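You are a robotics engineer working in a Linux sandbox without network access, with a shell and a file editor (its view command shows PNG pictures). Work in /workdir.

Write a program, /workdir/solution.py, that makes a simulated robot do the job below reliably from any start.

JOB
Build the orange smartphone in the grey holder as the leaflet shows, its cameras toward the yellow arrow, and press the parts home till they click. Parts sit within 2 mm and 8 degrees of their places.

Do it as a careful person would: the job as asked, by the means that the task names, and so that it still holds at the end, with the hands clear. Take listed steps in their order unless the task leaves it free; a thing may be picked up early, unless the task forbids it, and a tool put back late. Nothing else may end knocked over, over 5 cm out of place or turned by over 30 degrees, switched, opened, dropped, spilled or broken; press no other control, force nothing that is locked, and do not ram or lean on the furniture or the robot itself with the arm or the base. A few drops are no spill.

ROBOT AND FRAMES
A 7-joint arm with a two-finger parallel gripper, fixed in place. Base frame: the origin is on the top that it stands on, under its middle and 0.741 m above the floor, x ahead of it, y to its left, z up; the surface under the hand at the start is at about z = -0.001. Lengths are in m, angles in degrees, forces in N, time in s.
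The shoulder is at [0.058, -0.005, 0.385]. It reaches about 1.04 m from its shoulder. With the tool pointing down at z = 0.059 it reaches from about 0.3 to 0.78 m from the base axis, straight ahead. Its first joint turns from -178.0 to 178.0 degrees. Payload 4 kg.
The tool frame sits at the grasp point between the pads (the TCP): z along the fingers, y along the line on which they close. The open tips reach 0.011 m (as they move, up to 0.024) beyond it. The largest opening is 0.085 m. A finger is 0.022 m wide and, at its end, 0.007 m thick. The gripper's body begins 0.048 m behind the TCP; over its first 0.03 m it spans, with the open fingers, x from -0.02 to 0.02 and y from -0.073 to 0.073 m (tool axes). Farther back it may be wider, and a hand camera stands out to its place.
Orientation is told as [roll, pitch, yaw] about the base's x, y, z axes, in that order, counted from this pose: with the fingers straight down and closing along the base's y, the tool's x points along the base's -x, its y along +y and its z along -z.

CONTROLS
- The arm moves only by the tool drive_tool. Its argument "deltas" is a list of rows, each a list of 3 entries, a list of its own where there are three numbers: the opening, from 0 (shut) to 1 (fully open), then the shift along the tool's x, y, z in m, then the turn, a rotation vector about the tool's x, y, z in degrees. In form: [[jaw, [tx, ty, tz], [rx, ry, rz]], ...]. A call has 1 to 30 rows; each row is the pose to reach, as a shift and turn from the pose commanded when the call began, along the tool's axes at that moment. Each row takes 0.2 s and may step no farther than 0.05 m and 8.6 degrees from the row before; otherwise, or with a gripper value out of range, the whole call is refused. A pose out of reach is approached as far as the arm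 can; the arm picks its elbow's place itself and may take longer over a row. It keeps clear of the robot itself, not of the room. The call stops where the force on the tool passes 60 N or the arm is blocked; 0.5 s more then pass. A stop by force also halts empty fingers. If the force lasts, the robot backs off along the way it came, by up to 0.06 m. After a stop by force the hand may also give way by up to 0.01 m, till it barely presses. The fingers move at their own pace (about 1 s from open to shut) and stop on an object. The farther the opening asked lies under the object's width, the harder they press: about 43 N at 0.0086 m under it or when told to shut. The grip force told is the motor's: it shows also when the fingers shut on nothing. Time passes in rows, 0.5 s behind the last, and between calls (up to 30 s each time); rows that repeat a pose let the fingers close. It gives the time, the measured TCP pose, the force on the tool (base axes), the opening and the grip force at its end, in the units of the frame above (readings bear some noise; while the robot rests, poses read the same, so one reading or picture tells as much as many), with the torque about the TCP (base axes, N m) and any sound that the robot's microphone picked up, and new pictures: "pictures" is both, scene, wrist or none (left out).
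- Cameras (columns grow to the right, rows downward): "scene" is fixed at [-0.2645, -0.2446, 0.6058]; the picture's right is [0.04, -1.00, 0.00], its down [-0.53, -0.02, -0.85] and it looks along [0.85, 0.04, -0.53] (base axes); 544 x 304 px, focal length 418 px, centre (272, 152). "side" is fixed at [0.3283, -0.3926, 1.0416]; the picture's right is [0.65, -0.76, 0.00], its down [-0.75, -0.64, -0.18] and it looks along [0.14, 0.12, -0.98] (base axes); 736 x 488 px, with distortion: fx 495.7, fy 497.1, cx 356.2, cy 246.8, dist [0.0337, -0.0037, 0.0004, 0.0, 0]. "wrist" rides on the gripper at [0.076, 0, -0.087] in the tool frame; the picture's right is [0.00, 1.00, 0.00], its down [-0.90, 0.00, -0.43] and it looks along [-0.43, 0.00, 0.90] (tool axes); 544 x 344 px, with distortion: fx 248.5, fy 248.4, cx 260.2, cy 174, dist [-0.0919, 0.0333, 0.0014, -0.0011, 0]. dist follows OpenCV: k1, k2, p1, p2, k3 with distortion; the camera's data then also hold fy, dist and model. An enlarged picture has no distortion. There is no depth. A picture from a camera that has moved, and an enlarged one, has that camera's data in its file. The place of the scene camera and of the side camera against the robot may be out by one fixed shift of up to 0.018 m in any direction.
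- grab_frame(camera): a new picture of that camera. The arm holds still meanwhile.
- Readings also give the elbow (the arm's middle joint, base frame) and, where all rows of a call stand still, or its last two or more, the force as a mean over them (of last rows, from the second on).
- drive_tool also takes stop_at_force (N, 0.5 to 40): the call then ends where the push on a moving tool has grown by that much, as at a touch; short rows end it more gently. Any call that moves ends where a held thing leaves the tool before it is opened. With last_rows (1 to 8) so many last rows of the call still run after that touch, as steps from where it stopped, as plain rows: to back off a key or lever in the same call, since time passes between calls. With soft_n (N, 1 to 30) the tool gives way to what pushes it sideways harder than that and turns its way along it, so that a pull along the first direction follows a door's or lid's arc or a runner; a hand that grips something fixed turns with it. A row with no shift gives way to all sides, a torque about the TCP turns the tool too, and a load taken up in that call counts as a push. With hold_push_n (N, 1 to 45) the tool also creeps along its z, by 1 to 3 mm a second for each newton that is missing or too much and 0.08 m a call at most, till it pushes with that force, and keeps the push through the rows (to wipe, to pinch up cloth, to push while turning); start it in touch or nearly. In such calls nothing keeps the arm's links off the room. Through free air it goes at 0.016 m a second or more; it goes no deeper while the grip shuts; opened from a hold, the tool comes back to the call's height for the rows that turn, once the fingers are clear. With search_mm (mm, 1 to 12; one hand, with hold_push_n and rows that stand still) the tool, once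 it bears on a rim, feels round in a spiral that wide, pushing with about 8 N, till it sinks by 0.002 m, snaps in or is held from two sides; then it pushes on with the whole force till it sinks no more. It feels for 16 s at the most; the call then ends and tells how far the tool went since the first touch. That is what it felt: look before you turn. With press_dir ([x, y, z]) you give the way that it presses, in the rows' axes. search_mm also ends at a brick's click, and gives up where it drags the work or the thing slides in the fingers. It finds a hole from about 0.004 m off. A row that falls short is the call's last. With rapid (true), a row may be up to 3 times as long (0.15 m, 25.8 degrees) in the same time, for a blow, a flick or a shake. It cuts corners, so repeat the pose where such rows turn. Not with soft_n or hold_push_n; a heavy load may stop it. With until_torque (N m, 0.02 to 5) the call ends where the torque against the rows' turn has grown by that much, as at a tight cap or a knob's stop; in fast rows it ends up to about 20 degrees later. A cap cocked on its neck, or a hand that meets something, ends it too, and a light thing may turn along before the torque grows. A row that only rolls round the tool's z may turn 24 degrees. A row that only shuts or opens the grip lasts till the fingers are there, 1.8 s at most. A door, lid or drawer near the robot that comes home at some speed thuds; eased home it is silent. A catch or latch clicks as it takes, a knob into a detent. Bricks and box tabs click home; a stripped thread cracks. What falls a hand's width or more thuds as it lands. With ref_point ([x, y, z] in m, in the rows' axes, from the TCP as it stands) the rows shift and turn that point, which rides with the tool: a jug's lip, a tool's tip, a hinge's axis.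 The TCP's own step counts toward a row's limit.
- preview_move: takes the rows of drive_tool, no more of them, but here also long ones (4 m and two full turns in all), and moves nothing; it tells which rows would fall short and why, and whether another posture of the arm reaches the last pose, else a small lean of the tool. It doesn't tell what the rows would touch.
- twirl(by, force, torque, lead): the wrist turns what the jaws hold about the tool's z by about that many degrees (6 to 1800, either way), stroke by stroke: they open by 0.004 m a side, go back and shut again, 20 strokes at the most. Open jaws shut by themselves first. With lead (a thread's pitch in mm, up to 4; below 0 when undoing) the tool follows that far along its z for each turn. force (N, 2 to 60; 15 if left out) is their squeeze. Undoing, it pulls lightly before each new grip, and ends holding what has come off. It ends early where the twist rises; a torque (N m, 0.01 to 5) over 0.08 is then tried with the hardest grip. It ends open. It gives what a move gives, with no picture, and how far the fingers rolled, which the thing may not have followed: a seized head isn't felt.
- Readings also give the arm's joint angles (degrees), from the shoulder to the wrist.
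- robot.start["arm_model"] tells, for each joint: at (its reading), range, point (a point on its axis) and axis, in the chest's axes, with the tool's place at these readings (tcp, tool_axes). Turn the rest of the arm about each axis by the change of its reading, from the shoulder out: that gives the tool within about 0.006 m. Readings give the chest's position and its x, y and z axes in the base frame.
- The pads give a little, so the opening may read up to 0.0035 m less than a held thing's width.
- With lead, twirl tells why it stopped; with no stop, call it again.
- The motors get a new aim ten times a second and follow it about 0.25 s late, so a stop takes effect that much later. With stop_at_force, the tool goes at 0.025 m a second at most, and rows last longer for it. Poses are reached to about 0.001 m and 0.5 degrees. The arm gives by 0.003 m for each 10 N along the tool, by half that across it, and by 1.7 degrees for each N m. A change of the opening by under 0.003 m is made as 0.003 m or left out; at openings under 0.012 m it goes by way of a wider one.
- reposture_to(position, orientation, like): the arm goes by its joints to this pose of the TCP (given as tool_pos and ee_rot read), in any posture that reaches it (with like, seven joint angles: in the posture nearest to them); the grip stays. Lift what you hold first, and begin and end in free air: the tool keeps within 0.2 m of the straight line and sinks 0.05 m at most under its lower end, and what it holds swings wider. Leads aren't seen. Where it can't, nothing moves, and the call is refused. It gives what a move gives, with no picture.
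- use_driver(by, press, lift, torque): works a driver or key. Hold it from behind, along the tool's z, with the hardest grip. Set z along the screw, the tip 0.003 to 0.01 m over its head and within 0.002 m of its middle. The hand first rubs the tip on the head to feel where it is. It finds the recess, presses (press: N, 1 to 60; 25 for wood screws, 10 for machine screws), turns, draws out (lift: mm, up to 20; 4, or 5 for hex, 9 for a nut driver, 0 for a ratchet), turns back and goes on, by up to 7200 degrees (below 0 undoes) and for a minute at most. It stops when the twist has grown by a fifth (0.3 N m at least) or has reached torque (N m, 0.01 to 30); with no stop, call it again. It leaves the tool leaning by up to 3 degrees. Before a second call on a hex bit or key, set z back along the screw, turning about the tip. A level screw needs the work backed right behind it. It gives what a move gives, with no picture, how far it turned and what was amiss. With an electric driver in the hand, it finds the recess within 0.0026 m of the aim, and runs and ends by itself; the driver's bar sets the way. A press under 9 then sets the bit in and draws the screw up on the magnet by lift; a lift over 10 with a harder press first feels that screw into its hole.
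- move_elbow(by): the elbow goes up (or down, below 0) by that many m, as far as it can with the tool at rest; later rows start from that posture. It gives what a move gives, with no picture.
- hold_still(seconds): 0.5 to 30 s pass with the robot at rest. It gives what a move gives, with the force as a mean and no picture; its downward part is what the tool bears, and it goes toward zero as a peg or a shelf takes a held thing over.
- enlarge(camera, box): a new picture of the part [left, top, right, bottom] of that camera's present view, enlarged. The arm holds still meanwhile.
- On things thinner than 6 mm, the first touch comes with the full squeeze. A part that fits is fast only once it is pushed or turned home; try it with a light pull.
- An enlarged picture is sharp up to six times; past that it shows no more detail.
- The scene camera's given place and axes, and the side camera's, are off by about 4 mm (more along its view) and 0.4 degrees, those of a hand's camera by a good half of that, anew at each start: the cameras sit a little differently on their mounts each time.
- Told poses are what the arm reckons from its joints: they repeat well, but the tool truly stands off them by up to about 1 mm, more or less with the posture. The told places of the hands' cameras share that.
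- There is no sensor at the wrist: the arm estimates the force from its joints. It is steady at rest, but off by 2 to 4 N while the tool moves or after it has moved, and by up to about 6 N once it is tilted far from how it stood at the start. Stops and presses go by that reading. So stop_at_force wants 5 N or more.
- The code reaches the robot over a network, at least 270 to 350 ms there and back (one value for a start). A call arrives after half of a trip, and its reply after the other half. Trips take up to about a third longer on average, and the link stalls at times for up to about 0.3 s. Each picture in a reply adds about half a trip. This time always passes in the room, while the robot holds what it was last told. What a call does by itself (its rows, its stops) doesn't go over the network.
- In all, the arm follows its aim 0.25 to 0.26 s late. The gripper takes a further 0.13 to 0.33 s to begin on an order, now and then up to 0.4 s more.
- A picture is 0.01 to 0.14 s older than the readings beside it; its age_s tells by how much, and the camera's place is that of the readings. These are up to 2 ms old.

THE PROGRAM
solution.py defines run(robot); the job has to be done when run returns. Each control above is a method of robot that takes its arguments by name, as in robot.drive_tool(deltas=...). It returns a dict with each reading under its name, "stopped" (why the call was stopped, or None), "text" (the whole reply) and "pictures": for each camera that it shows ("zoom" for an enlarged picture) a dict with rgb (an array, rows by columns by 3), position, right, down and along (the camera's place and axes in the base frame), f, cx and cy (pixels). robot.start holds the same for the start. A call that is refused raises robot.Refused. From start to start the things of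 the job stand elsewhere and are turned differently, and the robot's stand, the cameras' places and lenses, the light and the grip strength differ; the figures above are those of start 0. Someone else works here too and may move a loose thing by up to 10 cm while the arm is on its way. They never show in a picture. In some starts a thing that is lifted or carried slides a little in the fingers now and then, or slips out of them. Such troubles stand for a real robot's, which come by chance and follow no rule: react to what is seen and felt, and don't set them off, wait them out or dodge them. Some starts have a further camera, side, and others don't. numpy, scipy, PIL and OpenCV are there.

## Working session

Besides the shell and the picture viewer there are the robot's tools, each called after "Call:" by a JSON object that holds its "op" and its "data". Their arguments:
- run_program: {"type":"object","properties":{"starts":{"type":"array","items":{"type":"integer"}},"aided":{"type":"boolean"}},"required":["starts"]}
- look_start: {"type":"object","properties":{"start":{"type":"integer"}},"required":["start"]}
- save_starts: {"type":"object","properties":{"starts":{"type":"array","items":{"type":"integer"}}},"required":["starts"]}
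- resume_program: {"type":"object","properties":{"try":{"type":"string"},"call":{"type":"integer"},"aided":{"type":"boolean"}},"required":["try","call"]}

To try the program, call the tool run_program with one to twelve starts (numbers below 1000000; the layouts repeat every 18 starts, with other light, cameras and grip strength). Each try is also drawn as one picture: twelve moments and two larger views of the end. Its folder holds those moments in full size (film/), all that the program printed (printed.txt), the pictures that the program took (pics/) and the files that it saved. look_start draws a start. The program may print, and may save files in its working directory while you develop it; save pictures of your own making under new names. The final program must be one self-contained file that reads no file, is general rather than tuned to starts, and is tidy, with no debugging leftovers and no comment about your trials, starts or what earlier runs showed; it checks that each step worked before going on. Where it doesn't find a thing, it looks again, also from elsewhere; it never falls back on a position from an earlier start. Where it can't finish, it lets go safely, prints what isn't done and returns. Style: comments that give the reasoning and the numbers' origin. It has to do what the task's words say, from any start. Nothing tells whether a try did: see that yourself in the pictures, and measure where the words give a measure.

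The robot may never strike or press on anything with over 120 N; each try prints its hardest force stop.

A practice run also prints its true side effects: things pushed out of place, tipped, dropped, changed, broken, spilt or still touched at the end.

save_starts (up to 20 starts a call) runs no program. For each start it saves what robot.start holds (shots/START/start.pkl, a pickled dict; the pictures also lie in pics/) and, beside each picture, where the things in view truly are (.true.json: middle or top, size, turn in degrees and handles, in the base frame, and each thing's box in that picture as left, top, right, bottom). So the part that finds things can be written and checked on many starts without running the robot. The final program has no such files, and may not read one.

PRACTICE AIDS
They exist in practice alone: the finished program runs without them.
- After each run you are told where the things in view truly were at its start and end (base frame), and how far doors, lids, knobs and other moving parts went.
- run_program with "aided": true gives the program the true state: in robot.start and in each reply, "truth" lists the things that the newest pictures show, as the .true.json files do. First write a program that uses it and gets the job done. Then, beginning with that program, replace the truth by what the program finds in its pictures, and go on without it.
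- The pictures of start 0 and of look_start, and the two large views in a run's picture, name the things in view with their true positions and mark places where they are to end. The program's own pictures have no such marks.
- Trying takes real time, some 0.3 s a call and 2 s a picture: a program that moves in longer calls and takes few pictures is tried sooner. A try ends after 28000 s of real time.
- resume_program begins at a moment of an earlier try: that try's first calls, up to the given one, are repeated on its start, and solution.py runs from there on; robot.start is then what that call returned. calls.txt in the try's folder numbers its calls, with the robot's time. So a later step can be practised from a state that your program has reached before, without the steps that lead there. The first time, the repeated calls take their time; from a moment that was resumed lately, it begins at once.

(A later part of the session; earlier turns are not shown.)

View /tmp/m.png

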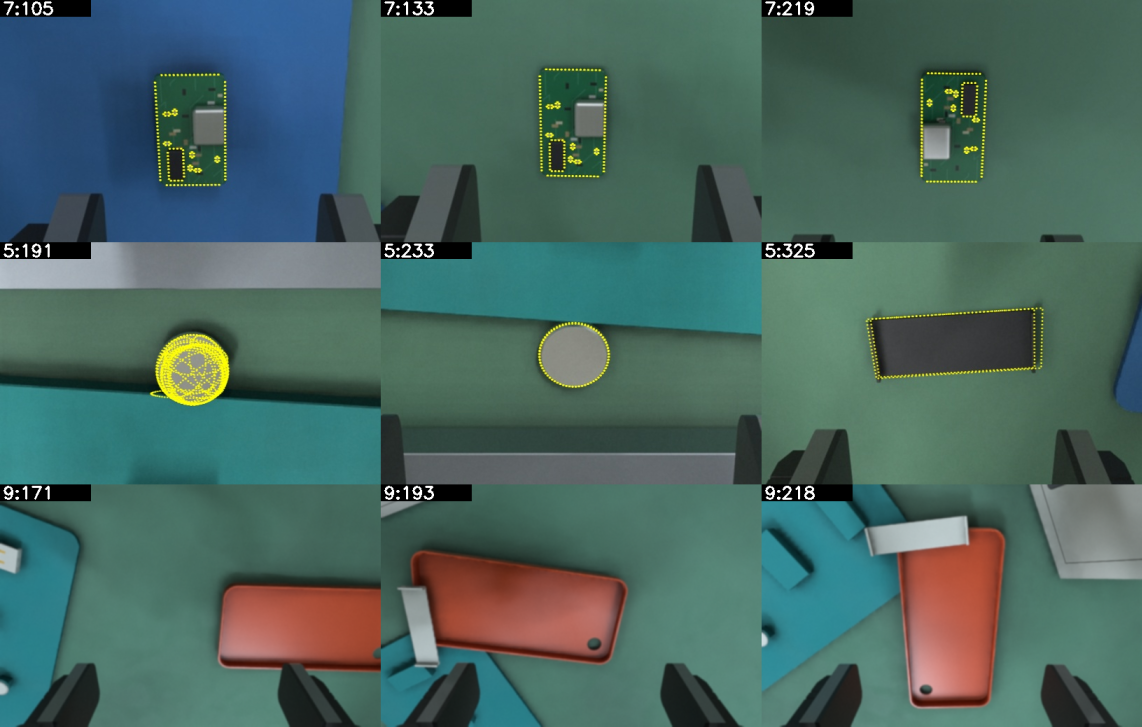

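```bash
cd /workdir && wc -l src/* && cat dev/build.sh && cat dev/cfg.json
```

```text
   66 src/1_geometry.py
  223 src/2_kit.py
  271 src/3_vision.py
  217 src/4_arm.py
  293 src/5_bench.py
  556 src/6_job.py
 1626 total
#!/bin/bash
# build.sh final | dev [extra.py]
cd /workdir
if [ "$1" = final ]; then cat src/*.py > solution.py; else cat src/*.py $2 dev/wrap.py > solution.py; fi
python3 -m py_compile solution.py && wc -l solution.py
{"groups":{"3":["narrow","small sh","card"],"5":["sensor","wide","motor"],"9":["cover","main","jack"]}}
```

```bash
cd /workdir && cat src/1_geometry.py src/2_kit.py
```

```text
"""Builds the orange smartphone in its holder, in the leaflet's order.

Lengths are in mm and angles in degrees; poses are 4 x 4 matrices in the base frame.
"""
import contextlib
import functools
import itertools
from dataclasses import dataclass

import cv2
import numpy as np
from scipy.ndimage import binary_fill_holes
from scipy.spatial.transform import Rotation


class Trouble(Exception):
    """A step did not work out."""


# ------------------------------------------------------------------ geometry

DOWN = np.diag([-1.0, 1.0, -1.0, 1.0])  # the tool's axes at roll = pitch = yaw = 0
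inv = np.linalg.inv
norm = np.linalg.norm


def pose(place=(0, 0, 0), turn=(0, 0, 0)):
    T = np.eye(4)
    T[:3, :3] = cv2.Rodrigues(np.radians(np.asarray(turn, float)))[0]
    T[:3, 3] = place
    return T


def level(x=0.0, y=0.0, z=0.0, yaw=0.0):
    return pose((x, y, z), (0, 0, yaw))


def carry(T, points):
    return np.asarray(points) @ T[:3, :3].T + T[:3, 3]


def turn_of(T):
    return Rotation.from_matrix(T[:3, :3]).as_rotvec(degrees=True)


def yaw_of(T):
    return np.degrees(np.arctan2(-T[0, 1], T[1, 1]))


def tilt_of(T):
    return np.degrees(np.arccos(min(1.0, abs(T[2, 2]))))


def flattened(T):
    return level(*T[:3, 3], yaw_of(T))


def wrap(angle, period=360.0):
    return (angle + period / 2) % period - period / 2


def apart(A, B):
    """Distance between two poses as seen from above."""
    return norm(A[:2, 3] - B[:2, 3])


# ------------------------------------------------------------------- the kit
# Sizes, patterns and colours are measured on enlarged pictures of the kit. A model's
# origin is the middle of its underside; +y is the end that goes toward the arrow.

STEEL, WHITE, BLACK, SLATE = (150, 150, 148), (185, 185, 180), (45, 45, 48), (100, 103, 112)
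GOLD, COPPER, RED, ORANGE = (175, 138, 48), (170, 98, 52), (165, 45, 42), (195, 72, 42)
GREEN, BLUE, LENS = (45, 108, 62), (40, 62, 120), (45, 55, 105)


@dataclass
class Face:
    """A level rounded rectangle of one colour.

    Where a wall has the colour of the face above it, the edge that shows is the wall's
    foot. `near` and `far` give that height for the sides toward and away from the camera.
    """
    colour: tuple
    w: float
    h: float
    z: float
    r: float = 0.0
    x: float = 0.0
    y: float = 0.0
    near: float = None
    far: float = None
    exact: bool = True  # whether the outline is true to the thing

    def depth(self, points):
        """How far points lie inside the outline (negative outside)."""
        d = abs(points[..., :2] - (self.x, self.y)) - (self.w / 2 - self.r, self.h / 2 - self.r)
        return self.r - norm(np.maximum(d, 0), axis=-1) - np.minimum(d.max(-1), 0)

    def outline(self, step):
        """Rows of x, y, outward normal, near height and far height along the outline."""
        a, b, rows = self.w / 2 - self.r, self.h / 2 - self.r, []

        def spread(half):
            n = int(np.ceil(2 * half / step)) if half > 0.35 else 0
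            return ((np.arange(n) + 0.5) * 2 / max(n, 1) - 1) * half

        for s in (1, -1):
            rows += [(u, s * self.h / 2, 0, s) for u in spread(a)]
            rows += [(s * self.w / 2, u, s, 0) for u in spread(b)]
        if self.r > 1.2 or not rows:
            n = 4 * int(np.ceil(2 * self.r / step))
            for t in (np.arange(n) + 0.5) * 2 * np.pi / n:
                c, s = np.cos(t), np.sin(t)
                rows.append((np.sign(c) * a + self.r * c, np.sign(s) * b + self.r * s, c, s))
        heights = [self.z if z is None else z for z in (self.near, self.far)]
        return np.array([(x + self.x, y + self.y, nx, ny, *heights) for x, y, nx, ny in rows])


def disc(colour, d, z, **more):
    return Face(colour, d, d, z, d / 2, **more)


def grid(colour, w, h, z, xs, ys, **more):
    return [Face(colour, w, h, z, x=x, y=y, **more) for x in xs for y in ys]


class Model:
    """How a thing looks from above: faces painted one over the other."""

    def __init__(self, name, height, folds, faces, rim=True, behind=None, legs=0.0):
        self.name, self.faces, self.height, self.behind = name, faces, height, behind
        self.legs = legs  # a bracket is a thin plate on two legs of this height, at its ends along x
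        self.folds = folds  # it looks the same after 1/folds of a turn; 0 if it is round
        self.size = np.array([2 * max(abs(f.x) + f.w / 2 for f in faces),
                              2 * max(abs(f.y) + f.h / 2 for f in faces)])
        self.colours = np.array([f.colour for f in faces] + [behind or BLACK], float)
        outlines = [f.outline(np.sqrt(self.size.prod()) / 40 + 0.4) for f in faces if f.exact]
        edges = np.vstack(outlines)
        inner, outer = (self.face_at(edges[:, :2] + s * edges[:, 2:4]) for s in (-0.1, 0.1))
        step = self.colours[outer] - self.colours[inner]
        keep = np.where(outer < 0, rim, step.any(1))
        # The colour step across an edge is known, except at the rim, where anything may lie behind.
        # Metal brightens and darkens with the light, so of a small step only the change of hue counts.
        step -= step.mean(1, keepdims=True) * (abs(step.mean(1, keepdims=True)) < 40)
        known = ((outer >= 0) | bool(behind)) & (norm(step, axis=1) > 10)
        step *= (known / np.maximum(norm(step, axis=1), 1))[:, None]
        self.edges, self.steps = edges[keep], step[keep]
        self.widths = np.repeat([min(f.w, f.h) for f in faces if f.exact], [len(o) for o in outlines])[keep]
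        # Points away from all edges, with the face that each lies on, for comparing colours.
        points = (np.random.default_rng(0).random((300, 2)) - 0.5) * self.size
        index, clear = self.face_at(points), np.min([abs(f.depth(points)) for f in faces], 0)
        keep = (index >= 0) & (clear > 0.2 + self.size.min() / 100)
        self.patches = np.c_[points, self.height_at(points)][keep], index[keep]

    @functools.lru_cache(maxsize=None)
    def blurred(self, blur):
        """The colours at the patches when details are smeared over `blur` mm."""
        points, own = self.patches
        index = self.face_at(points[:, None, :2] + blur * np.random.default_rng(0).normal(size=(24, 2)))
        return self.colours[np.where(index < 0, own[:, None], index)].mean(1)

    def overturned(self):
        """The plain shapes that a fallen part may show: on its back and, if it is stout, on a side."""
        body, (w, h), t = self.faces[0], self.size, self.height
        folds = 2 if self.folds == 1 else self.folds
        back = Face(body.colour, w, h, t - self.legs - 0.3, body.r, near=body.near if t > 5 else None)
        return [Model(self.name, t, folds, [back], behind=self.behind, legs=self.legs)] + [
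            Model(self.name, high, 2, [Face(body.colour, long - 0.6, t, high - 0.4)])
            for long, high in {(w, h), (h, w)} if high < 4.5 * t]

    def face_at(self, points):
        index = np.full(points.shape[:-1], -1)
        for k, face in enumerate(self.faces):
            index[face.depth(points) > 0] = k
        return index

    def height_at(self, points):
        return np.array([face.z for face in self.faces] + [-np.inf])[self.face_at(points)]

    def corners(self, margin=0.0):
        x, y = self.size / 2 + margin
        return np.array(list(itertools.product((-x, x), (-y, y), (0, self.height))))

    def box(self, T, margin=0.0):
        corners = self.corners(margin)
        return T, corners[0], corners[-1]


FLOOR, RIM = 2.4, 3.8  # heights of the frame's pocket floors and of the walls between them

JACK = Model("headphone jack", 4.2, 2, [
    Face(GREEN, 7, 14, 4.0, 0.8), *grid(GOLD, 1.5, 2.2, 4.2, (-2, 2), (-4, 0, 4))])
EARPIECE = Model("earpiece", 3.4, 2, [Face(STEEL, 15, 9, 3.1, 0.8), Face(BLACK, 12, 6, 3.4, 1.5)])
FRONT_CAMERA = Model("front camera", 4.0, 4, [
    Face(GOLD, 9, 9, 3.7, 0.8), disc(BLACK, 6.4, 4), disc(LENS, 1.4, 4)])
REAR_CAMERA = Model("rear camera", 5.0, 4, [
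    Face(STEEL, 12, 12, 4.6, 0.8), disc(BLACK, 9.4, 5), disc(LENS, 2, 5)])
MOTOR = Model("vibration motor", 3.4, 0, [disc(STEEL, 9.9, 3.1), disc(RED, 8, 3.4)])
CARD_READER = Model("memory card reader", 3.2, 2, [
    Face(STEEL, 11, 14, 2.9, 0.8), *grid(GOLD, 0.8, 8, 3.2, np.arange(-3.5, 4, 1.4), (0,))])
SIM_READER = Model("sim reader", 3.2, 2, [
    Face(STEEL, 11, 24, 2.9, 0.8), *grid(BLACK, 2, 4, 3.2, (-2.4, 2.4), (-7, 0, 7))])
SPEAKER = Model("loudspeaker", 4.2, 2, [
    Face(BLACK, 19, 15, 3.9, 1.5, near=0.5), Face(SLATE, 14, 10, 4.2, 2)])
PORT_BOARD = Model("charging port board", 4.2, 1, [
    Face(GREEN, 28, 15, 1.5, 1, near=0.8), Face(STEEL, 8.8, 7, 4.2, 0.8, 2.6, -4, exact=False),
    Face(BLACK, 8, 3.4, 2.6, 0, -8, 3.7, near=1.6),
    *[Face(STEEL, 0.8, 1.5, 1.6, x=x, y=y) for x, y in ((-2.67, 5.5), (4.9, 5.25), (-9.87, -1.15))],
    *[Face(STEEL, 1.5, 0.8, 1.6, x=x, y=y) for x, y in ((5.33, 3.52), (-9.24, 0.52), (-6.97, -5.69), (-5.67, 0))]])
MAIN_BOARD = Model("main board", 2.6, 1, [
    Face(BLUE, 50, 22, 2.6, 1), Face(WHITE, 3.8, 13.2, 2.6, x=21.6),
    Face(GOLD, 14.55, 16.55, 1.6, 0.8, 11, near=2.6), Face(BLUE, 12.5, 14.5, 1.6, 0.5, 11),
    Face(GOLD, 24.55, 16.55, 1.6, 0.8, -10.5, near=2.6), Face(BLUE, 22.5, 14.5, 1.6, 0.5, -10.5),
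    Face(BLACK, 8, 9, 1.6, x=11), Face(BLACK, 11, 11, 1.6, x=-13), Face(BLACK, 5, 7, 1.6, x=-3.5, y=2)])
SMALL_SHIELD = Model("small shield", 2.8, 2, [
    Face(COPPER, 14, 16, 2.5, 0.6), *grid(BLACK, 1, 1, 2.8, (-3.5, 3.5), (-4, 0, 4), r=0.5)])
LARGE_SHIELD = Model("large shield", 2.8, 2, [
    Face(STEEL, 24, 16, 2.5, 0.6), *grid(BLACK, 1, 1, 2.8, (-6, 6), (-4, 0, 4), r=0.5)])
BATTERY = Model("battery", 4.6, 1, [
    Face(BLACK, 40, 57, 4.2, 1.5, near=0.5), Face(WHITE, 38, 49, 4.6, 0.5, y=-3),
    Face(COPPER, 38, 5.6, 4.6, y=24.9)])
WIDE_BRACKET = Model("wide bracket", 4.8, 2, [
    Face(BLACK, 53.2, 21, 4.6, near=3.8), Face(SLATE, 40, 14, 4.8)], legs=3.6)
NARROW_BRACKET = Model("narrow bracket", 4.2, 2, [
    Face(WHITE, 52.6, 14, 4.0), *grid(GOLD, 40, 1.4, 4.2, (0,), (-3, 3))], legs=3.0)
COVER = Model("orange cover", 7.8, 1, [
    Face(ORANGE, 59, 126, 7.8, 8, near=0), disc(GOLD, 8, 6.8, y=26),
    disc(BLACK, 10, 7.1, x=-18, y=51)], behind=SLATE)  # all else is less orange
COVER_PATCH = Model("patch of the cover", 7.8, 0, [disc(ORANGE, 7, 7.8)])
SENSOR = Model("fingerprint sensor", 2.8, 0, [disc(STEEL, 11.8, 2.5), disc(WHITE, 10, 2.8, exact=False)])
# In some light the sensor's steel is as bright as its white face. Only the edge between them tells its top from its back.
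SENSOR_FACE = Model("sensor's face", 2.8, 0, [disc(STEEL, 11.8, 2.5), disc(WHITE, 10, 2.8)], rim=False)
GLASS = Model("camera glass", 2.8, 4, [
    Face(STEEL, 15, 15, 2.5, 1.5), Face(BLACK, 13, 13, 2.8, 1), disc(LENS, 7, 2.8)])

# The middles of the frame's pockets, which are 0.3 mm wider all round than their parts.
POCKETS = {JACK: (22, 50), EARPIECE: (-2, 53), FRONT_CAMERA: (12, 53), REAR_CAMERA: (-18, 51),
           MOTOR: (21, -32), CARD_READER: (21, -16), SIM_READER: (21, 6), SPEAKER: (15, -50),
           PORT_BOARD: (-10.5, -50), MAIN_BOARD: (0, 31.5), BATTERY: (-6.5, -10.5)}
FRAME = Model("frame", RIM, 1, [
    Face(STEEL, 59, 126, FLOOR, 8), Face(BLACK, 56.4, 123.4, RIM, 6.7, near=FLOOR),
    *[Face(STEEL, *(part.size + 0.6), FLOOR, 0 if part.folds else 5.3, x, y, near=RIM)
      for part, (x, y) in POCKETS.items()]], rim=False)  # its shiny rim shows several edges

# The holder's bed carries the frame. The arrow is drawn as a disc inside its triangle.
PLATE, BED = 10.2, 24.0
SCREW_HEADS = grid(WHITE, 7.6, 7.6, PLATE + 1, (-42.5, 42.5), (-79, 79), r=3.8)
HOLDER = Model("holder", BED, 1, [
    Face(SLATE, 101, 174, PLATE, 6, near=0), Face(BLACK, 45, 134, BED, near=PLATE),
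    *grid(BLACK, 67, 16, BED + 3, (0,), (-59, 59), near=PLATE), *SCREW_HEADS,
    disc(GOLD, 13, BED, y=75, exact=False)])
HOLDER_BOXES = [((-50.5, -87, 0), (50.5, 87, PLATE + 1)), ((-22.5, -67, 0), (22.5, 87, BED))] + [
    ((x - 5.5, y - 8, 0), (x + 5.5, y + 8, BED + 3.9)) for x in (-28, 28) for y in (-59, 59)]

# The sides of the two shut fingers as the wrist camera sees them, with the slit between the pads.
FINGERS = Model("fingers", 0, 2, [Face(SLATE, 11.2, 33.8, 0), Face(BLACK, 1.6, 33.8, 0)])


@dataclass(eq=False)
class Step:
    """A part, what it goes onto, and its seat there."""
    part: Model
    base: Model
    seat: np.ndarray
    proud: float = 0.0  # how far a catch holds it above its seat until it is pressed; 0 if it drops in
    mouth: float = RIM - FLOOR  # the height above the seat from which walls guide it
    entry: tuple = (0, 0, 4.5)  # where it comes in from


def pocket(part, proud=0.0, **more):
    return Step(part, FRAME, level(*POCKETS[part], FLOOR), proud, **more)


# The leaflet's steps 2 to 12, one to a line. Within a line, the order leaves room for the fingers.
STEPS = [
    Step(FRAME, HOLDER, level(z=BED), mouth=6.0),
    pocket(JACK), pocket(EARPIECE),
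    pocket(FRONT_CAMERA, 1.4), pocket(REAR_CAMERA, 1.4),
    pocket(MOTOR), pocket(CARD_READER), pocket(SIM_READER),
    pocket(SPEAKER), pocket(PORT_BOARD, 1.4),
    pocket(MAIN_BOARD, 1.4, entry=(0, -1.4, 0)),  # from above it would catch the jack, 0.5 mm away
    Step(LARGE_SHIELD, MAIN_BOARD, level(-10.5, 0, 1.8), 1.2), Step(SMALL_SHIELD, MAIN_BOARD, level(11, 0, 1.8), 1.2),
    pocket(BATTERY, 1.4),
    Step(WIDE_BRACKET, FRAME, level(0, 31.5, RIM), 1.2), Step(NARROW_BRACKET, FRAME, level(0, -50, RIM), 1.2),
    Step(COVER, FRAME, level(z=FLOOR), 1.4, mouth=7.0),
    Step(SENSOR, COVER, level(0, 26, 6.8), 1.0), Step(GLASS, COVER, level(-18, 51, 6.8), 1.0)]
```

```bash
cd /workdir && cat src/3_vision.py src/4_arm.py
```

```text
# -------------------------------------------------------------------- vision


def told_pose(picture):
    T = pose(np.array(picture["position"]) * 1000)
    T[:3, :3] = Rotation.from_matrix(np.transpose([picture[k] for k in ("right", "down", "along")])).as_matrix()
    return T


class View:
    """An undistorted picture, its camera's pose, and boxes (pose, low, high) that hide things in it."""

    def __init__(self, picture, T=None, boxes=()):
        rgb, self.f = np.ascontiguousarray(picture["rgb"]), picture["f"]
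        self.centre = np.array([picture["cx"], picture["cy"]]) - 0.5
        if picture.get("dist") is not None:
            K = np.array([[self.f, 0, self.centre[0]], [0, self.f, self.centre[1]], [0, 0, 1]])
            lens = K.copy()
            lens[1, 1] = picture.get("fy", self.f)
            rgb = cv2.undistort(rgb, lens, np.array(picture["dist"], float), None, K)
        self.rgb = cv2.GaussianBlur(rgb.astype(np.float32), (0, 0), 0.7)
        self.shape = np.array(rgb.shape[1::-1])
        self.T = told_pose(picture) if T is None else T
        self.boxes = list(boxes)

    def pixels(self, points):
        q = (points - self.T[:3, 3]) @ self.T[:3, :3]
        return self.centre + self.f * q[..., :2] / np.maximum(q[..., 2:], 1)

    def sample(self, pixels):
        return cv2.remap(self.rgb, np.clip(pixels, -9, 9999).astype(np.float32), None, cv2.INTER_CUBIC,
                         borderMode=cv2.BORDER_REPLICATE)

    def slide(self, T, z):
        """Moves a pose along the line of sight to the height z."""
        ray = T[:3, 3] - self.T[:3, 3]
        return pose(ray * (z - T[2, 3]) / ray[2]) @ T

    def grain(self, point):
        """The size of a pixel at a point."""
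        return max((point - self.T[:3, 3]) @ self.T[:3, 2], 1) / self.f

    def shows(self, points):
        pixels = self.pixels(points)
        seen = ((pixels > 3) & (pixels < self.shape - 4)).all(-1)
        for T, low, high in self.boxes:
            eye = carry(inv(T), self.T[:3, 3])
            ray = carry(inv(T), points) - eye + 1e-9
            a, b = (low - eye) / ray, (high - eye) / ray
            enter, leave = np.minimum(a, b).max(-1), np.maximum(a, b).min(-1)
            seen &= (enter > leave) | (enter > 1) | (leave < 0)
        return seen


def edges_of(model, T, eye):
    """The model's edge points and normals, in its own axes, as they show from `eye`."""
    e = model.edges
    toward = ((carry(inv(T), eye)[:2] - e[:, :2]) * e[:, 2:4]).sum(1) > 0
    return np.c_[e[:, :2], np.where(toward, e[:, 4], e[:, 5])], np.c_[e[:, 2:4], np.zeros(len(e))]


class Match:
    """The picture's edges within `reach` pixels of where a model at T would have them."""

    def __init__(self, view, model, T, reach):
        points, normals = edges_of(model, T, view.T[:3, 3])
        seen = view.shows(carry(T, points)) & (model.widths > 3 * view.grain(T[:3, 3]))
        self.count, self.points, self.across = seen.sum(), points[seen], np.zeros((0, 2))
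        self.found = self.weight = self.skew = np.zeros(0)
        known, side = model.steps[seen].any(1), np.argmax(np.c_[normals, -normals][seen], 1)
        # Many things have a like outline, so the pattern inside has to agree as well; if there is none, every side.
        self.kinds = (known, ~known) if model.steps.any() else [side == k for k in set(side)]
        if not self.count:
            return
        normals, steps = normals[seen], model.steps[seen]
        at = view.pixels(carry(T, self.points))
        along = view.pixels(carry(T, self.points + 0.1 * np.cross(normals, (0, 0, 1)))) - at
        along /= norm(along, axis=1)[:, None]
        across = along[:, ::-1] * (1, -1)
        outward = view.pixels(carry(T, self.points + 0.1 * normals)) - at
        self.across = across * np.sign((outward * across).sum(1))[:, None]
        s = np.arange(-reach - 1.5, reach + 1.6, 0.5)
        line = at[:, None] + s[:, None] * self.across[:, None]
        left, middle, right = (view.sample(line + k * along[:, None]) for k in (-1.2, 0, 1.2))
        profile = (left + middle + right) / 3
        slope, s = profile[:, 4:] - profile[:, :-4], s[3:-3]
        power = np.where(known[:, None], (slope * steps[:, None]).sum(2), norm(slope, axis=2))
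        before, here, after = power[:, :-2], power[:, 1:-1], power[:, 2:]
        peaks = np.where((here >= before) & (here >= after) & (here > 6), here, 0)  # grain stays under 6
        best = np.arange(self.count), np.argmax(np.sqrt(peaks) * np.exp(-0.5 * (s / reach) ** 2), 1)
        a, b, c = before[best], here[best], after[best]
        offset = s[best[1]] + np.clip(0.25 * (a - c) / np.minimum(a - 2 * b + c, -1e-6), -0.25, 0.25)
        self.found = (at * self.across).sum(1) + offset
        # In a mesh or in print there is some edge everywhere, but it seldom runs the right way.
        self.skew = norm((right - left)[:, 3:-3][best], axis=1) / np.maximum(norm(slope[:, 1:-1][best], axis=1), 6)
        self.skew *= np.minimum(model.widths[seen] / view.grain(T[:3, 3]) / 10, 1)  # small shapes look rounded
        # Rims are bevelled and catch the light, so printed edges count for more.
        self.weight = (peaks[best] > 0) * np.where(known, 1.0, 0.25)

    def misses(self, view, T):
        return (view.pixels(carry(T, self.points)) * self.across).sum(1) - self.found


def adjust(sights, spread, reaches):
    """Robust least squares on edges.

    sights(x) lists (view, model, pose) for the unknowns x, which lie within about `spread`
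    of zero. Returns x and, for each sight, the share of its visible edges that agree.
    """
    x, stiffness = np.zeros(len(spread)), 1 / np.square(spread)
    for reach in reaches:
        matches = [Match(*sight, reach) for sight in sights(x)]

        def misses(values):
            return np.concatenate([m.misses(view, T) for m, (view, _, T) in zip(matches, sights(values))])

        r, weight = misses(x), np.concatenate([m.weight for m in matches])
        J = np.stack([(misses(x + e) - r) * 1e3 for e in 1e-3 * np.eye(len(x))], 1)
        d = np.zeros(len(x))
        for k in range(6):
            w = weight / (1 + ((r + J @ d) / max(0.7, reach / (1 + k))) ** 2) ** 2 / 0.4 ** 2
            d = -np.linalg.solve((J.T * w) @ J + np.diag(stiffness), (J.T * w) @ r + stiffness * x)
        x += d
    shares = []
    for m, (view, _, T) in zip(matches, sights(x)):
        slack = 1 + np.where(m.weight < 1, 0.2, 0.03) / view.grain(T[:3, 3])
        agree = (m.weight > 0) & (m.skew < 0.6) & (abs(m.misses(view, T)) < slack)
        worst = sorted(agree[kind].mean() for kind in m.kinds if kind.sum() >= 4)[:2]
        shares.append(np.sqrt(worst[0] * worst[-1]) if worst else 0.0)
    return x, shares


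def fit(model, views, T, spread, off=0.8):
    """Refines a pose that is right to about `off` mm; returns it and the least share of agreeing edges."""
    def sights(x):
        moved = T @ pose(x[:3], x[3:6])
        # Each further picture's told place is good to 0.15 mm against the first one's.
        shifts = np.vstack([np.zeros(3), x[6:].reshape(-1, 3)])
        return [(view, model, pose(shift) @ moved) for view, shift in zip(views, shifts)]

    reach = np.clip(off / min(view.grain(T[:3, 3]) for view in views), 3, 24)
    x, shares = adjust(sights, [*spread] + [0.15] * (3 * len(views) - 3), np.geomspace(reach, 2, 4))
    return T @ pose(x[:3], x[3:6]), min(shares)


def hue(rgb):
    """Colour without brightness, and brightness, both on a log scale."""
    logs = np.log(np.maximum(rgb, 0) + 15)
    return logs - logs.mean(-1, keepdims=True), logs.mean(-1)


def likeness(view, model, T):
    """How well the colours inside the outline agree with the model's, from 0 to 1."""
    points, index = model.patches
    points = carry(T, points)
    seen = view.shows(points)
    if seen.mean() < 0.25:
        return 0.0
    index = index[seen]
    tint, light = hue(view.sample(view.pixels(points[seen])[None])[0])
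    tint0, light0 = hue(model.blurred(round(1.2 * view.grain(T[:3, 3]), 1))[seen])
    weight = 1 / np.sqrt(np.bincount(index)[index])
    gain = np.clip(np.average(light - light0, weights=weight), -0.7, 0.6)  # from deep shade to glare
    miss = (norm(tint - tint0, axis=1) / (0.25 + 0.3 * norm(tint0, axis=1))) ** 4 + ((light - light0 - gain) / 0.55) ** 4
    return np.average(1 / (1 + miss), weights=weight)


@dataclass
class Sighting:
    score: float
    T: np.ndarray
    shape: Model

    def seen_in(self, view):
        """The score, less the share of the thing that is out of sight."""
        return self.score * view.shows(carry(self.T, self.shape.patches[0])).mean()


def lattice(T, n, cell, z=0.0):
    """A square grid of points that reaches n cells from a pose's origin."""
    ticks = np.arange(-n, n + 1) * cell
    return carry(T, np.dstack([*np.meshgrid(ticks, ticks), np.full((len(ticks),) * 2, z)]))


def laid_flat(view, points, cell):
    """The picture laid onto a grid of points, on a log scale."""
    over = int(np.clip(round(cell / view.grain(points.mean((0, 1)))), 1, 3))
    flat = view.sample(cv2.resize(view.pixels(points), None, fx=over, fy=over))
    flat = cv2.resize(flat, points.shape[1::-1], interpolation=cv2.INTER_AREA)
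    return cv2.GaussianBlur(np.log(np.maximum(flat, 0) + 25), (0, 0), 0.6)


def edge_directions(view, points, cell):
    """The doubled direction of the picture's edges at a grid of points."""
    flat = laid_flat(view, points, cell)
    gx, gy = (cv2.Sobel(flat, -1, *order, scale=1 / 8) for order in ((1, 0), (0, 1)))
    xx, yy, xy = (gx * gx).sum(2), (gy * gy).sum(2), (gx * gy).sum(2)
    return (np.dstack([xx - yy, 2 * xy]) * (view.shows(points) / (xx + yy + 0.06 ** 2))[..., None]).astype(np.float32)


def spot(view, model, guess, radius, swing=180.0, spread=(2, 2, 0.5, 0.1, 0.1, 5)):
    """Sightings of a model within `radius` and `swing` of a guess, in the guess's plane, best first.

    Edge directions propose places whatever lies behind; fitted edges and colours then score them.
    A wide search is made on a coarse grid first.
    """
    eye, top, coarse = view.T[:3, 3], np.median(model.edges[:, 5]), radius > 30
    size = np.sqrt(model.size.prod())
    cell = max(size / 30 + 0.4 if coarse else size / 45, 0.25, 0.8 * view.grain(guess[:3, 3]))
    half = int(norm(model.size) / 2 / cell) + 3
    n = int(radius / cell) + half
    ticks = np.arange(-n, n + 1) * cell
    field = edge_directions(view, lattice(guess, n, cell, top), cell)
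    swing = min(swing, 180 / model.folds) if model.folds else 0
    yaws = np.linspace(-swing, swing, 2 * int(np.radians(swing) * half / 1.7 + 1) + 1) if swing > 3 else [0]
    scores = []
    for yaw in yaws:
        turn = level(yaw=yaw)
        edge, normal = (carry(turn, v[model.widths > 2 * cell]) for v in edges_of(model, guess @ turn, eye))
        ray = carry(inv(guess), eye) - edge
        edge = edge + ray * (top - edge[:, 2:]) / ray[:, 2:]
        column, row = np.clip(np.round(edge[:, :2] / cell).astype(int) + half, 0, 2 * half).T
        pattern = np.zeros((2 * half + 1, 2 * half + 1, 2), np.float32)
        np.add.at(pattern, (row, column), np.c_[normal[:, 0] ** 2 - normal[:, 1] ** 2, 2 * normal[:, 0] * normal[:, 1]])
        scores.append(cv2.matchTemplate(field, pattern / len(edge), cv2.TM_CCORR))
    scores = np.array(scores)
    best, ranked = scores.max(0), []
    peaks = np.argwhere((best > 0.15) & (best == cv2.dilate(best, np.ones((5, 5)))))
    for r, c in sorted(peaks, key=lambda peak: -best[tuple(peak)])[:25]:
        # Edges hardly tell a thing from itself turned end for end; its colours do.
        for reverse in (0, 180) if swing == 180 else (0,):
            T = guess @ level(ticks[c + half], ticks[r + half], 0, yaws[scores[:, r, c].argmax()] + reverse)
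            ranked.append(Sighting(best[r, c] * likeness(view, model, T), T, model))
    sightings = []
    for candidate in sorted(ranked, key=lambda s: -s.score)[:3]:
        if candidate.score > 0.08 and coarse:
            sightings += spot(view, model, candidate.T, min(3 * cell, 30), 8, spread)[:1]
        elif candidate.score > 0.08 and not any(s.score > 0.9 for s in sightings):
            T, share = fit(model, [view], candidate.T, spread, 2 * cell)
            sightings.append(Sighting(share * likeness(view, model, T), T, model))
    return sorted(sightings, key=lambda s: -s.score)


def blobs(view, part, middle, half):
    """Poses of patches that stand out from what is round them and could be the part, seen from any side."""
    cell = max(part.size.min() / 15, 1)
    points = lattice(middle, int(half / cell), cell)
    flat = np.clip((laid_flat(view, points, cell) - 3.1) * 100, 0, 255).astype(np.uint8)
    odd = (norm(flat - cv2.medianBlur(flat, 45).astype(float), axis=2) > 45) & view.shows(points)
    odd = cv2.morphologyEx(odd.astype(np.uint8), cv2.MORPH_OPEN, np.ones((3, 3)))  # drops thin shadows
    _, _, sizes, centres = cv2.connectedComponentsWithStats(odd)
    return [pose(points[round(row), round(column)] - middle[:3, 3]) @ middle
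            for (column, row), area in zip(centres[1:], sizes[1:, cv2.CC_STAT_AREA] * cell ** 2)
            if 0.7 * part.size.min() * part.height < area < 3 * part.size.prod()]


def shows_face(view, part, T):
    """The cover and the sensor look alike from both sides, but for a hole and a fine ring."""
    if part is COVER:
        hole = T @ level(*POCKETS[REAR_CAMERA])
        return view.shows(carry(hole, COVER_PATCH.corners())).all() and likeness(view, COVER_PATCH, hole) < 0.5
    return part is not SENSOR or fit(SENSOR_FACE, [view], T, (1, 1, 2, 0.1, 0.1, 0.1))[1] > 0.4


def on_side(view, part, shape, T):
    """The pose of a part that stands on a side: it faces the camera if its pattern shows, and else away."""
    if carry(inv(T), view.T[:3, 3])[1] < 0:
        T = T @ level(yaw=180)
    upright = pose((0, -part.height / 2, shape.height / 2), (-90, 0, 0)) @ level(yaw=90 * (shape.height != part.size[1]))
    facing = any(s.score > 0.4 for half in (0, 180) for s in spot(view, part, T @ upright @ level(yaw=half), 3, 0))
    return T @ level(yaw=180 * (not facing)) @ upright

# ------------------------------------------------------------------- the arm

OPEN, PAD = 85.0, 11.0  # the widest opening, and half a finger's width
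GIVE = 2.3  # N for each mm that the hand is sent on past a touch


def fingertip(opening):
    """How far the tips reach beyond the TCP; they swing on links 57.5 mm long, and give when pressed together."""
    return np.sqrt(57.5 ** 2 - (opening / 2 - 5.5) ** 2) - 33.4 - 0.3 * (opening < 1)


def line(A, B, step=40.0, turn=8.0):
    """Poses from A (left out) to B, one for each row."""
    shift, turning = B[:3, 3] - A[:3, 3], turn_of(inv(A) @ B)
    n = int(max(norm(shift) / step, norm(turning) / turn)) + 1
    return [pose(shift * k / n) @ A @ pose(turn=turning * k / n) for k in range(1, n + 1)]


def raised(T, by):
    return level(z=by) @ T


class Arm:
    """Moves the tool and takes pictures with the wrist camera."""

    def __init__(self, robot):
        self.robot, self.jaw, self.clicks = robot, OPEN, 0
        start = robot.start
        self.read(start)
        self.lens = start["pictures"]["wrist"]
        self.mount = inv(self.T) @ told_pose(self.lens)
        joints = (np.array(start["arm_model"]["point"]) @ start["chest axes"] + start["chest position"]) * 1000
        self.shoulder = np.append(joints[0, :2], joints[1, 2])
        self.links = norm(np.diff([joints[1], joints[3], joints[5], self.T[:3, 3]], axis=0), axis=1)
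        upper, fore, _ = self.links
        # The wrist's distance from the shoulder with the elbow almost folded, and almost straight.
        bends = np.radians([start["arm_model"]["range"][3][1] - 1, 16])
        self.spans = np.sqrt(upper ** 2 + fore ** 2 + 2 * upper * fore * np.cos(bends))

    def read(self, reply):
        self.T = pose(np.array(reply["tool_pos"]) * 1000)
        self.T[:3, :3] = Rotation.from_euler("xyz", reply["ee_rot"], degrees=True).as_matrix() @ DOWN[:3, :3]
        self.opening, self.stopped = reply["opening"] * 1000, reply["stopped"]
        self.joints, self.force = np.array(reply["joint angles"]), np.array(reply["contact_force"])
        self.clicks += any(sound in str(reply.get("heard")) for sound in ("snap", "click"))

    def command(self, control, may_stop=False, **arguments):
        try:
            self.read(getattr(self.robot, control)(**arguments))
        except self.robot.Refused as refusal:
            raise Trouble(f"the robot refused: {refusal}") from refusal
        if self.stopped and not may_stop:
            raise Trouble(f"the arm {self.stopped}")

    def holds(self):
        return self.opening > self.jaw + 1.2

    def wrist(self, T):
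        return carry(T, (0, 0, -self.links[2])) - self.shoulder

    def heading(self, T):
        """The yaw at which the last joint is in the middle of its range (the camera faces outward)."""
        x, y, _ = self.wrist(T)
        return np.degrees(np.arctan2(y, x)) + 180

    def twist(self, T):
        return wrap(yaw_of(T) - self.heading(T))

    def leeway(self, T):
        """How far a pose is within reach."""
        span = norm(self.wrist(T))
        return min(span - self.spans[0], self.spans[1] - span)

    def bend(self, T):
        """How far the wrist is bent in a pose, with the elbow up."""
        (upper, fore, _), wrist = self.links, self.wrist(T)
        span = norm(wrist)
        slope = np.arcsin(wrist[2] / span) - np.arccos(min((span ** 2 + fore ** 2 - upper ** 2) / (2 * span * fore), 1))
        return np.degrees(np.arccos(np.append(wrist[:2] / norm(wrist[:2]) * np.cos(slope), np.sin(slope)) @ T[:3, 2]))

    def within_reach(self, T):
        wrist = self.wrist(T)
        radius = np.clip(norm(wrist[:2]), *np.sqrt(np.maximum(self.spans ** 2 - wrist[2] ** 2, 0)))
        return level(*wrist[:2] * (radius / norm(wrist[:2]) - 1)) @ T

    def upright(self, x, y, z, twist=0.0):
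        return level(x, y, z, self.heading(level(x, y) @ DOWN) + twist) @ DOWN

    def drive(self, poses, rest=3, **options):
        """Rows count from the measured pose, so that a call that fell short does not mislead the next.

        The arm lags behind its aim, so the last pose is held for `rest` more rows before it is read.
        """
        steps = [inv(self.T) @ T for T in poses + poses[-1:] * rest]
        rows = [[self.jaw / OPEN, (S[:3, 3] / 1000).tolist(), turn_of(S).tolist()] for S in steps]
        self.command("drive_tool", bool(options), deltas=rows, **options)

    def is_at(self, T, slack):
        miss = inv(self.T) @ T
        return norm(miss[:3, 3]) < slack and norm(turn_of(miss)) < slack / 2

    def follow(self, poses):
        """Drives along a path through free air; returns whether the arm kept to it."""
        for k in range(0, len(poses), 25):
            path = [self.T] + line(self.T, poses[k], 48, 8.5) + poses[k + 1:k + 25]
            self.drive(path[1:])
            if norm(self.force) > 13:  # twice what the estimate may be off by
                back = path[np.argmin([norm((T - self.T)[:3, 3]) for T in path[1:]])::-1][:4]
                self.drive(line(self.T, back[0]) + back[1:])
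                raise Trouble("the hand met something")
            if not self.is_at(path[-1], 12):
                return False
        return True

    def move(self, T, step=40.0):
        for _ in range(3):
            self.follow(line(self.T, T, step))
            if self.is_at(T, 2.5):
                return
        raise Trouble("the arm does not get to its aim")

    def rise(self, by):
        self.drive(line(self.T, raised(self.T, by), 10))

    def grip(self, opening):
        self.jaw = float(np.clip(opening, 0, OPEN))
        self.drive([self.T], rest=0)

    def travel(self, goal, height):
        """Goes up, across at `height` and down to the goal, turning the way that the last joint allows."""
        A, B = (self.within_reach(raised(T, max(height - T[2, 3], 0))) for T in (self.T, goal))
        wound = self.joints[4] + self.joints[6]
        twist = wound + wrap(self.twist(A) - wound)
        turning = self.heading(B) - self.heading(A) + self.twist(B) - twist
        leans = [turn_of(level(yaw=-yaw_of(T)) @ T @ DOWN) for T in (A, B)]
        change = leans[1] - leans[0]
        way = np.linspace(0, 1, int(max(apart(A, B) / 30, (abs(turning) + min(norm(change), 15)) / 8)) + 2)
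        shares = [(t, t) for t in way]
        if norm(change) > 15:  # a leaning hand sweeps wide, so the way is made at the least lean
            least = np.clip(-leans[0] @ change / (change @ change), 0, 1)
            lean = np.linspace(0, 1, int(norm(change) / 6) + 2)
            shares = [(0, s) for s in lean[lean < least]] + [(t, least) for t in way] + [(1, s) for s in lean[lean > least]]
        across = [self.within_reach(level(*A[:3, 3] * (1 - t) + B[:3, 3] * t, yaw_of(A) + turning * t)
                                    @ pose(turn=leans[0] * (1 - s) + leans[1] * s) @ DOWN) for t, s in shares]
        path = [T for ends in zip([self.T, A] + across, [A] + across) for T in line(*ends, turn=8.4)]
        # The elbow and the wrist drift round over many moves; they are put back while the hand is empty.
        if not self.follow(path) or not self.holds() and (abs(self.joints[2]) > 40 or abs(self.joints[4]) > 100):
            self.reposture(self.within_reach(raised(B, 50)))
        if not self.is_at(goal, 2.5):
            self.move(goal)

    def reposture(self, T):
        if self.T[2, 3] < T[2, 3] - 5:
            self.follow(line(self.T, self.within_reach(raised(self.T, T[2, 3] - self.T[2, 3]))))
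        angles = Rotation.from_matrix((T @ DOWN)[:3, :3]).as_euler("xyz", degrees=True)
        with contextlib.suppress(self.robot.Refused):  # the posture that the arm has may still do
            self.read(self.robot.reposture_to(position=(T[:3, 3] / 1000).tolist(), orientation=angles.tolist(),
                                              like=[self.heading(T) - 180, 45, 0, 95, 0, 40, self.twist(T)]))

    def jog(self, goal, points, slack, entry=(0, 0, 0)):
        """One try at bringing points that ride with the tool within `slack` (x, y, z) of their goal.

        The arm ignores steps under a millimetre, and after a larger one it lands some 0.25 mm long
        or short. So it backs out along `entry`, steps to and fro along each axis that is still off,
        and comes back. Returns whether it had to.
        """
        here = carry(self.T, points)
        misses = carry(goal, points) - here
        move, middle = misses.mean(0), here.mean(0)
        off = abs(move) > slack
        askew = (abs(misses - move) > np.maximum(slack, 0.2)).any()
        if not (askew or off.any()):
            return False
        move *= off * np.where(abs(move) > 0.9, 1, 0.7)  # small misses are partly chance
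        there = pose(middle + move, askew * 0.8 * turn_of(goal @ inv(self.T))) @ pose(-middle) @ self.T
        if askew or off[:2].any():
            outside = pose(entry) @ there
            aside = pose(1.6 * off) @ outside @ level(yaw=1.2 * askew)
            path = [outside] * bool(np.any(entry)) + line(pose(entry) @ self.T, aside) + [aside, outside, outside]
        else:
            path = [raised(there, 1.6)] * 2
        self.drive(path + [there])
        return True

    def settle(self, goal, points, slack, entry=(0, 0, 0)):
        for k in range(12):
            if not self.jog(goal, points, np.multiply(slack, 1 + k / 10), entry):
                return

    def touch(self, depth, force=6.0):
        """Sinks slowly until something bears; returns whether it did."""
        self.drive(line(self.T, raised(self.T, -depth), max(1.0, depth / 29)), rest=0, stop_at_force=force)
        return bool(self.stopped)

    def fingers(self):
        """Boxes round the pads, their backs and their links."""
        half, tip, boxes = self.opening / 2, fingertip(self.opening), []
        for T in (self.T, self.T @ level(yaw=180)):
            boxes += [(T, np.array([-12, half - 0.2, tip - 40]), np.array([12, half + 8, tip + 0.5])),
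                      (T, np.array([-9, half + 6, tip - 40]), np.array([9, half + 17, tip - 4])),
                      (T, np.array([-20, max(half - 6, min(half, 9)), -80]), np.array([20, half + 50, tip - 38]))]
        return boxes

    def look(self, points=None):
        """A picture of the given points, as large as it gets, or of the whole view."""
        camera, size = self.T @ self.mount, np.array(self.lens["rgb"].shape[1::-1])
        low, high = np.zeros(2), size
        if points is not None:
            q = carry(inv(camera), points)
            pixels = (self.lens["cx"], self.lens["cy"]) + self.lens["f"] * q[:, :2] / np.maximum(q[:, 2:], 1)
            low, high = np.clip([pixels.min(0), pixels.max(0)], 0, size)
        extent = size * max(((high - low) / size).max(), 1 / 6)
        corner = np.clip((low + high - extent) / 2, 0, size - extent)
        reply = self.robot.enlarge(camera="wrist", box=[int(v) for v in (*corner, *(corner + extent))])
        return View(reply["pictures"]["zoom"], camera, self.fingers())
```

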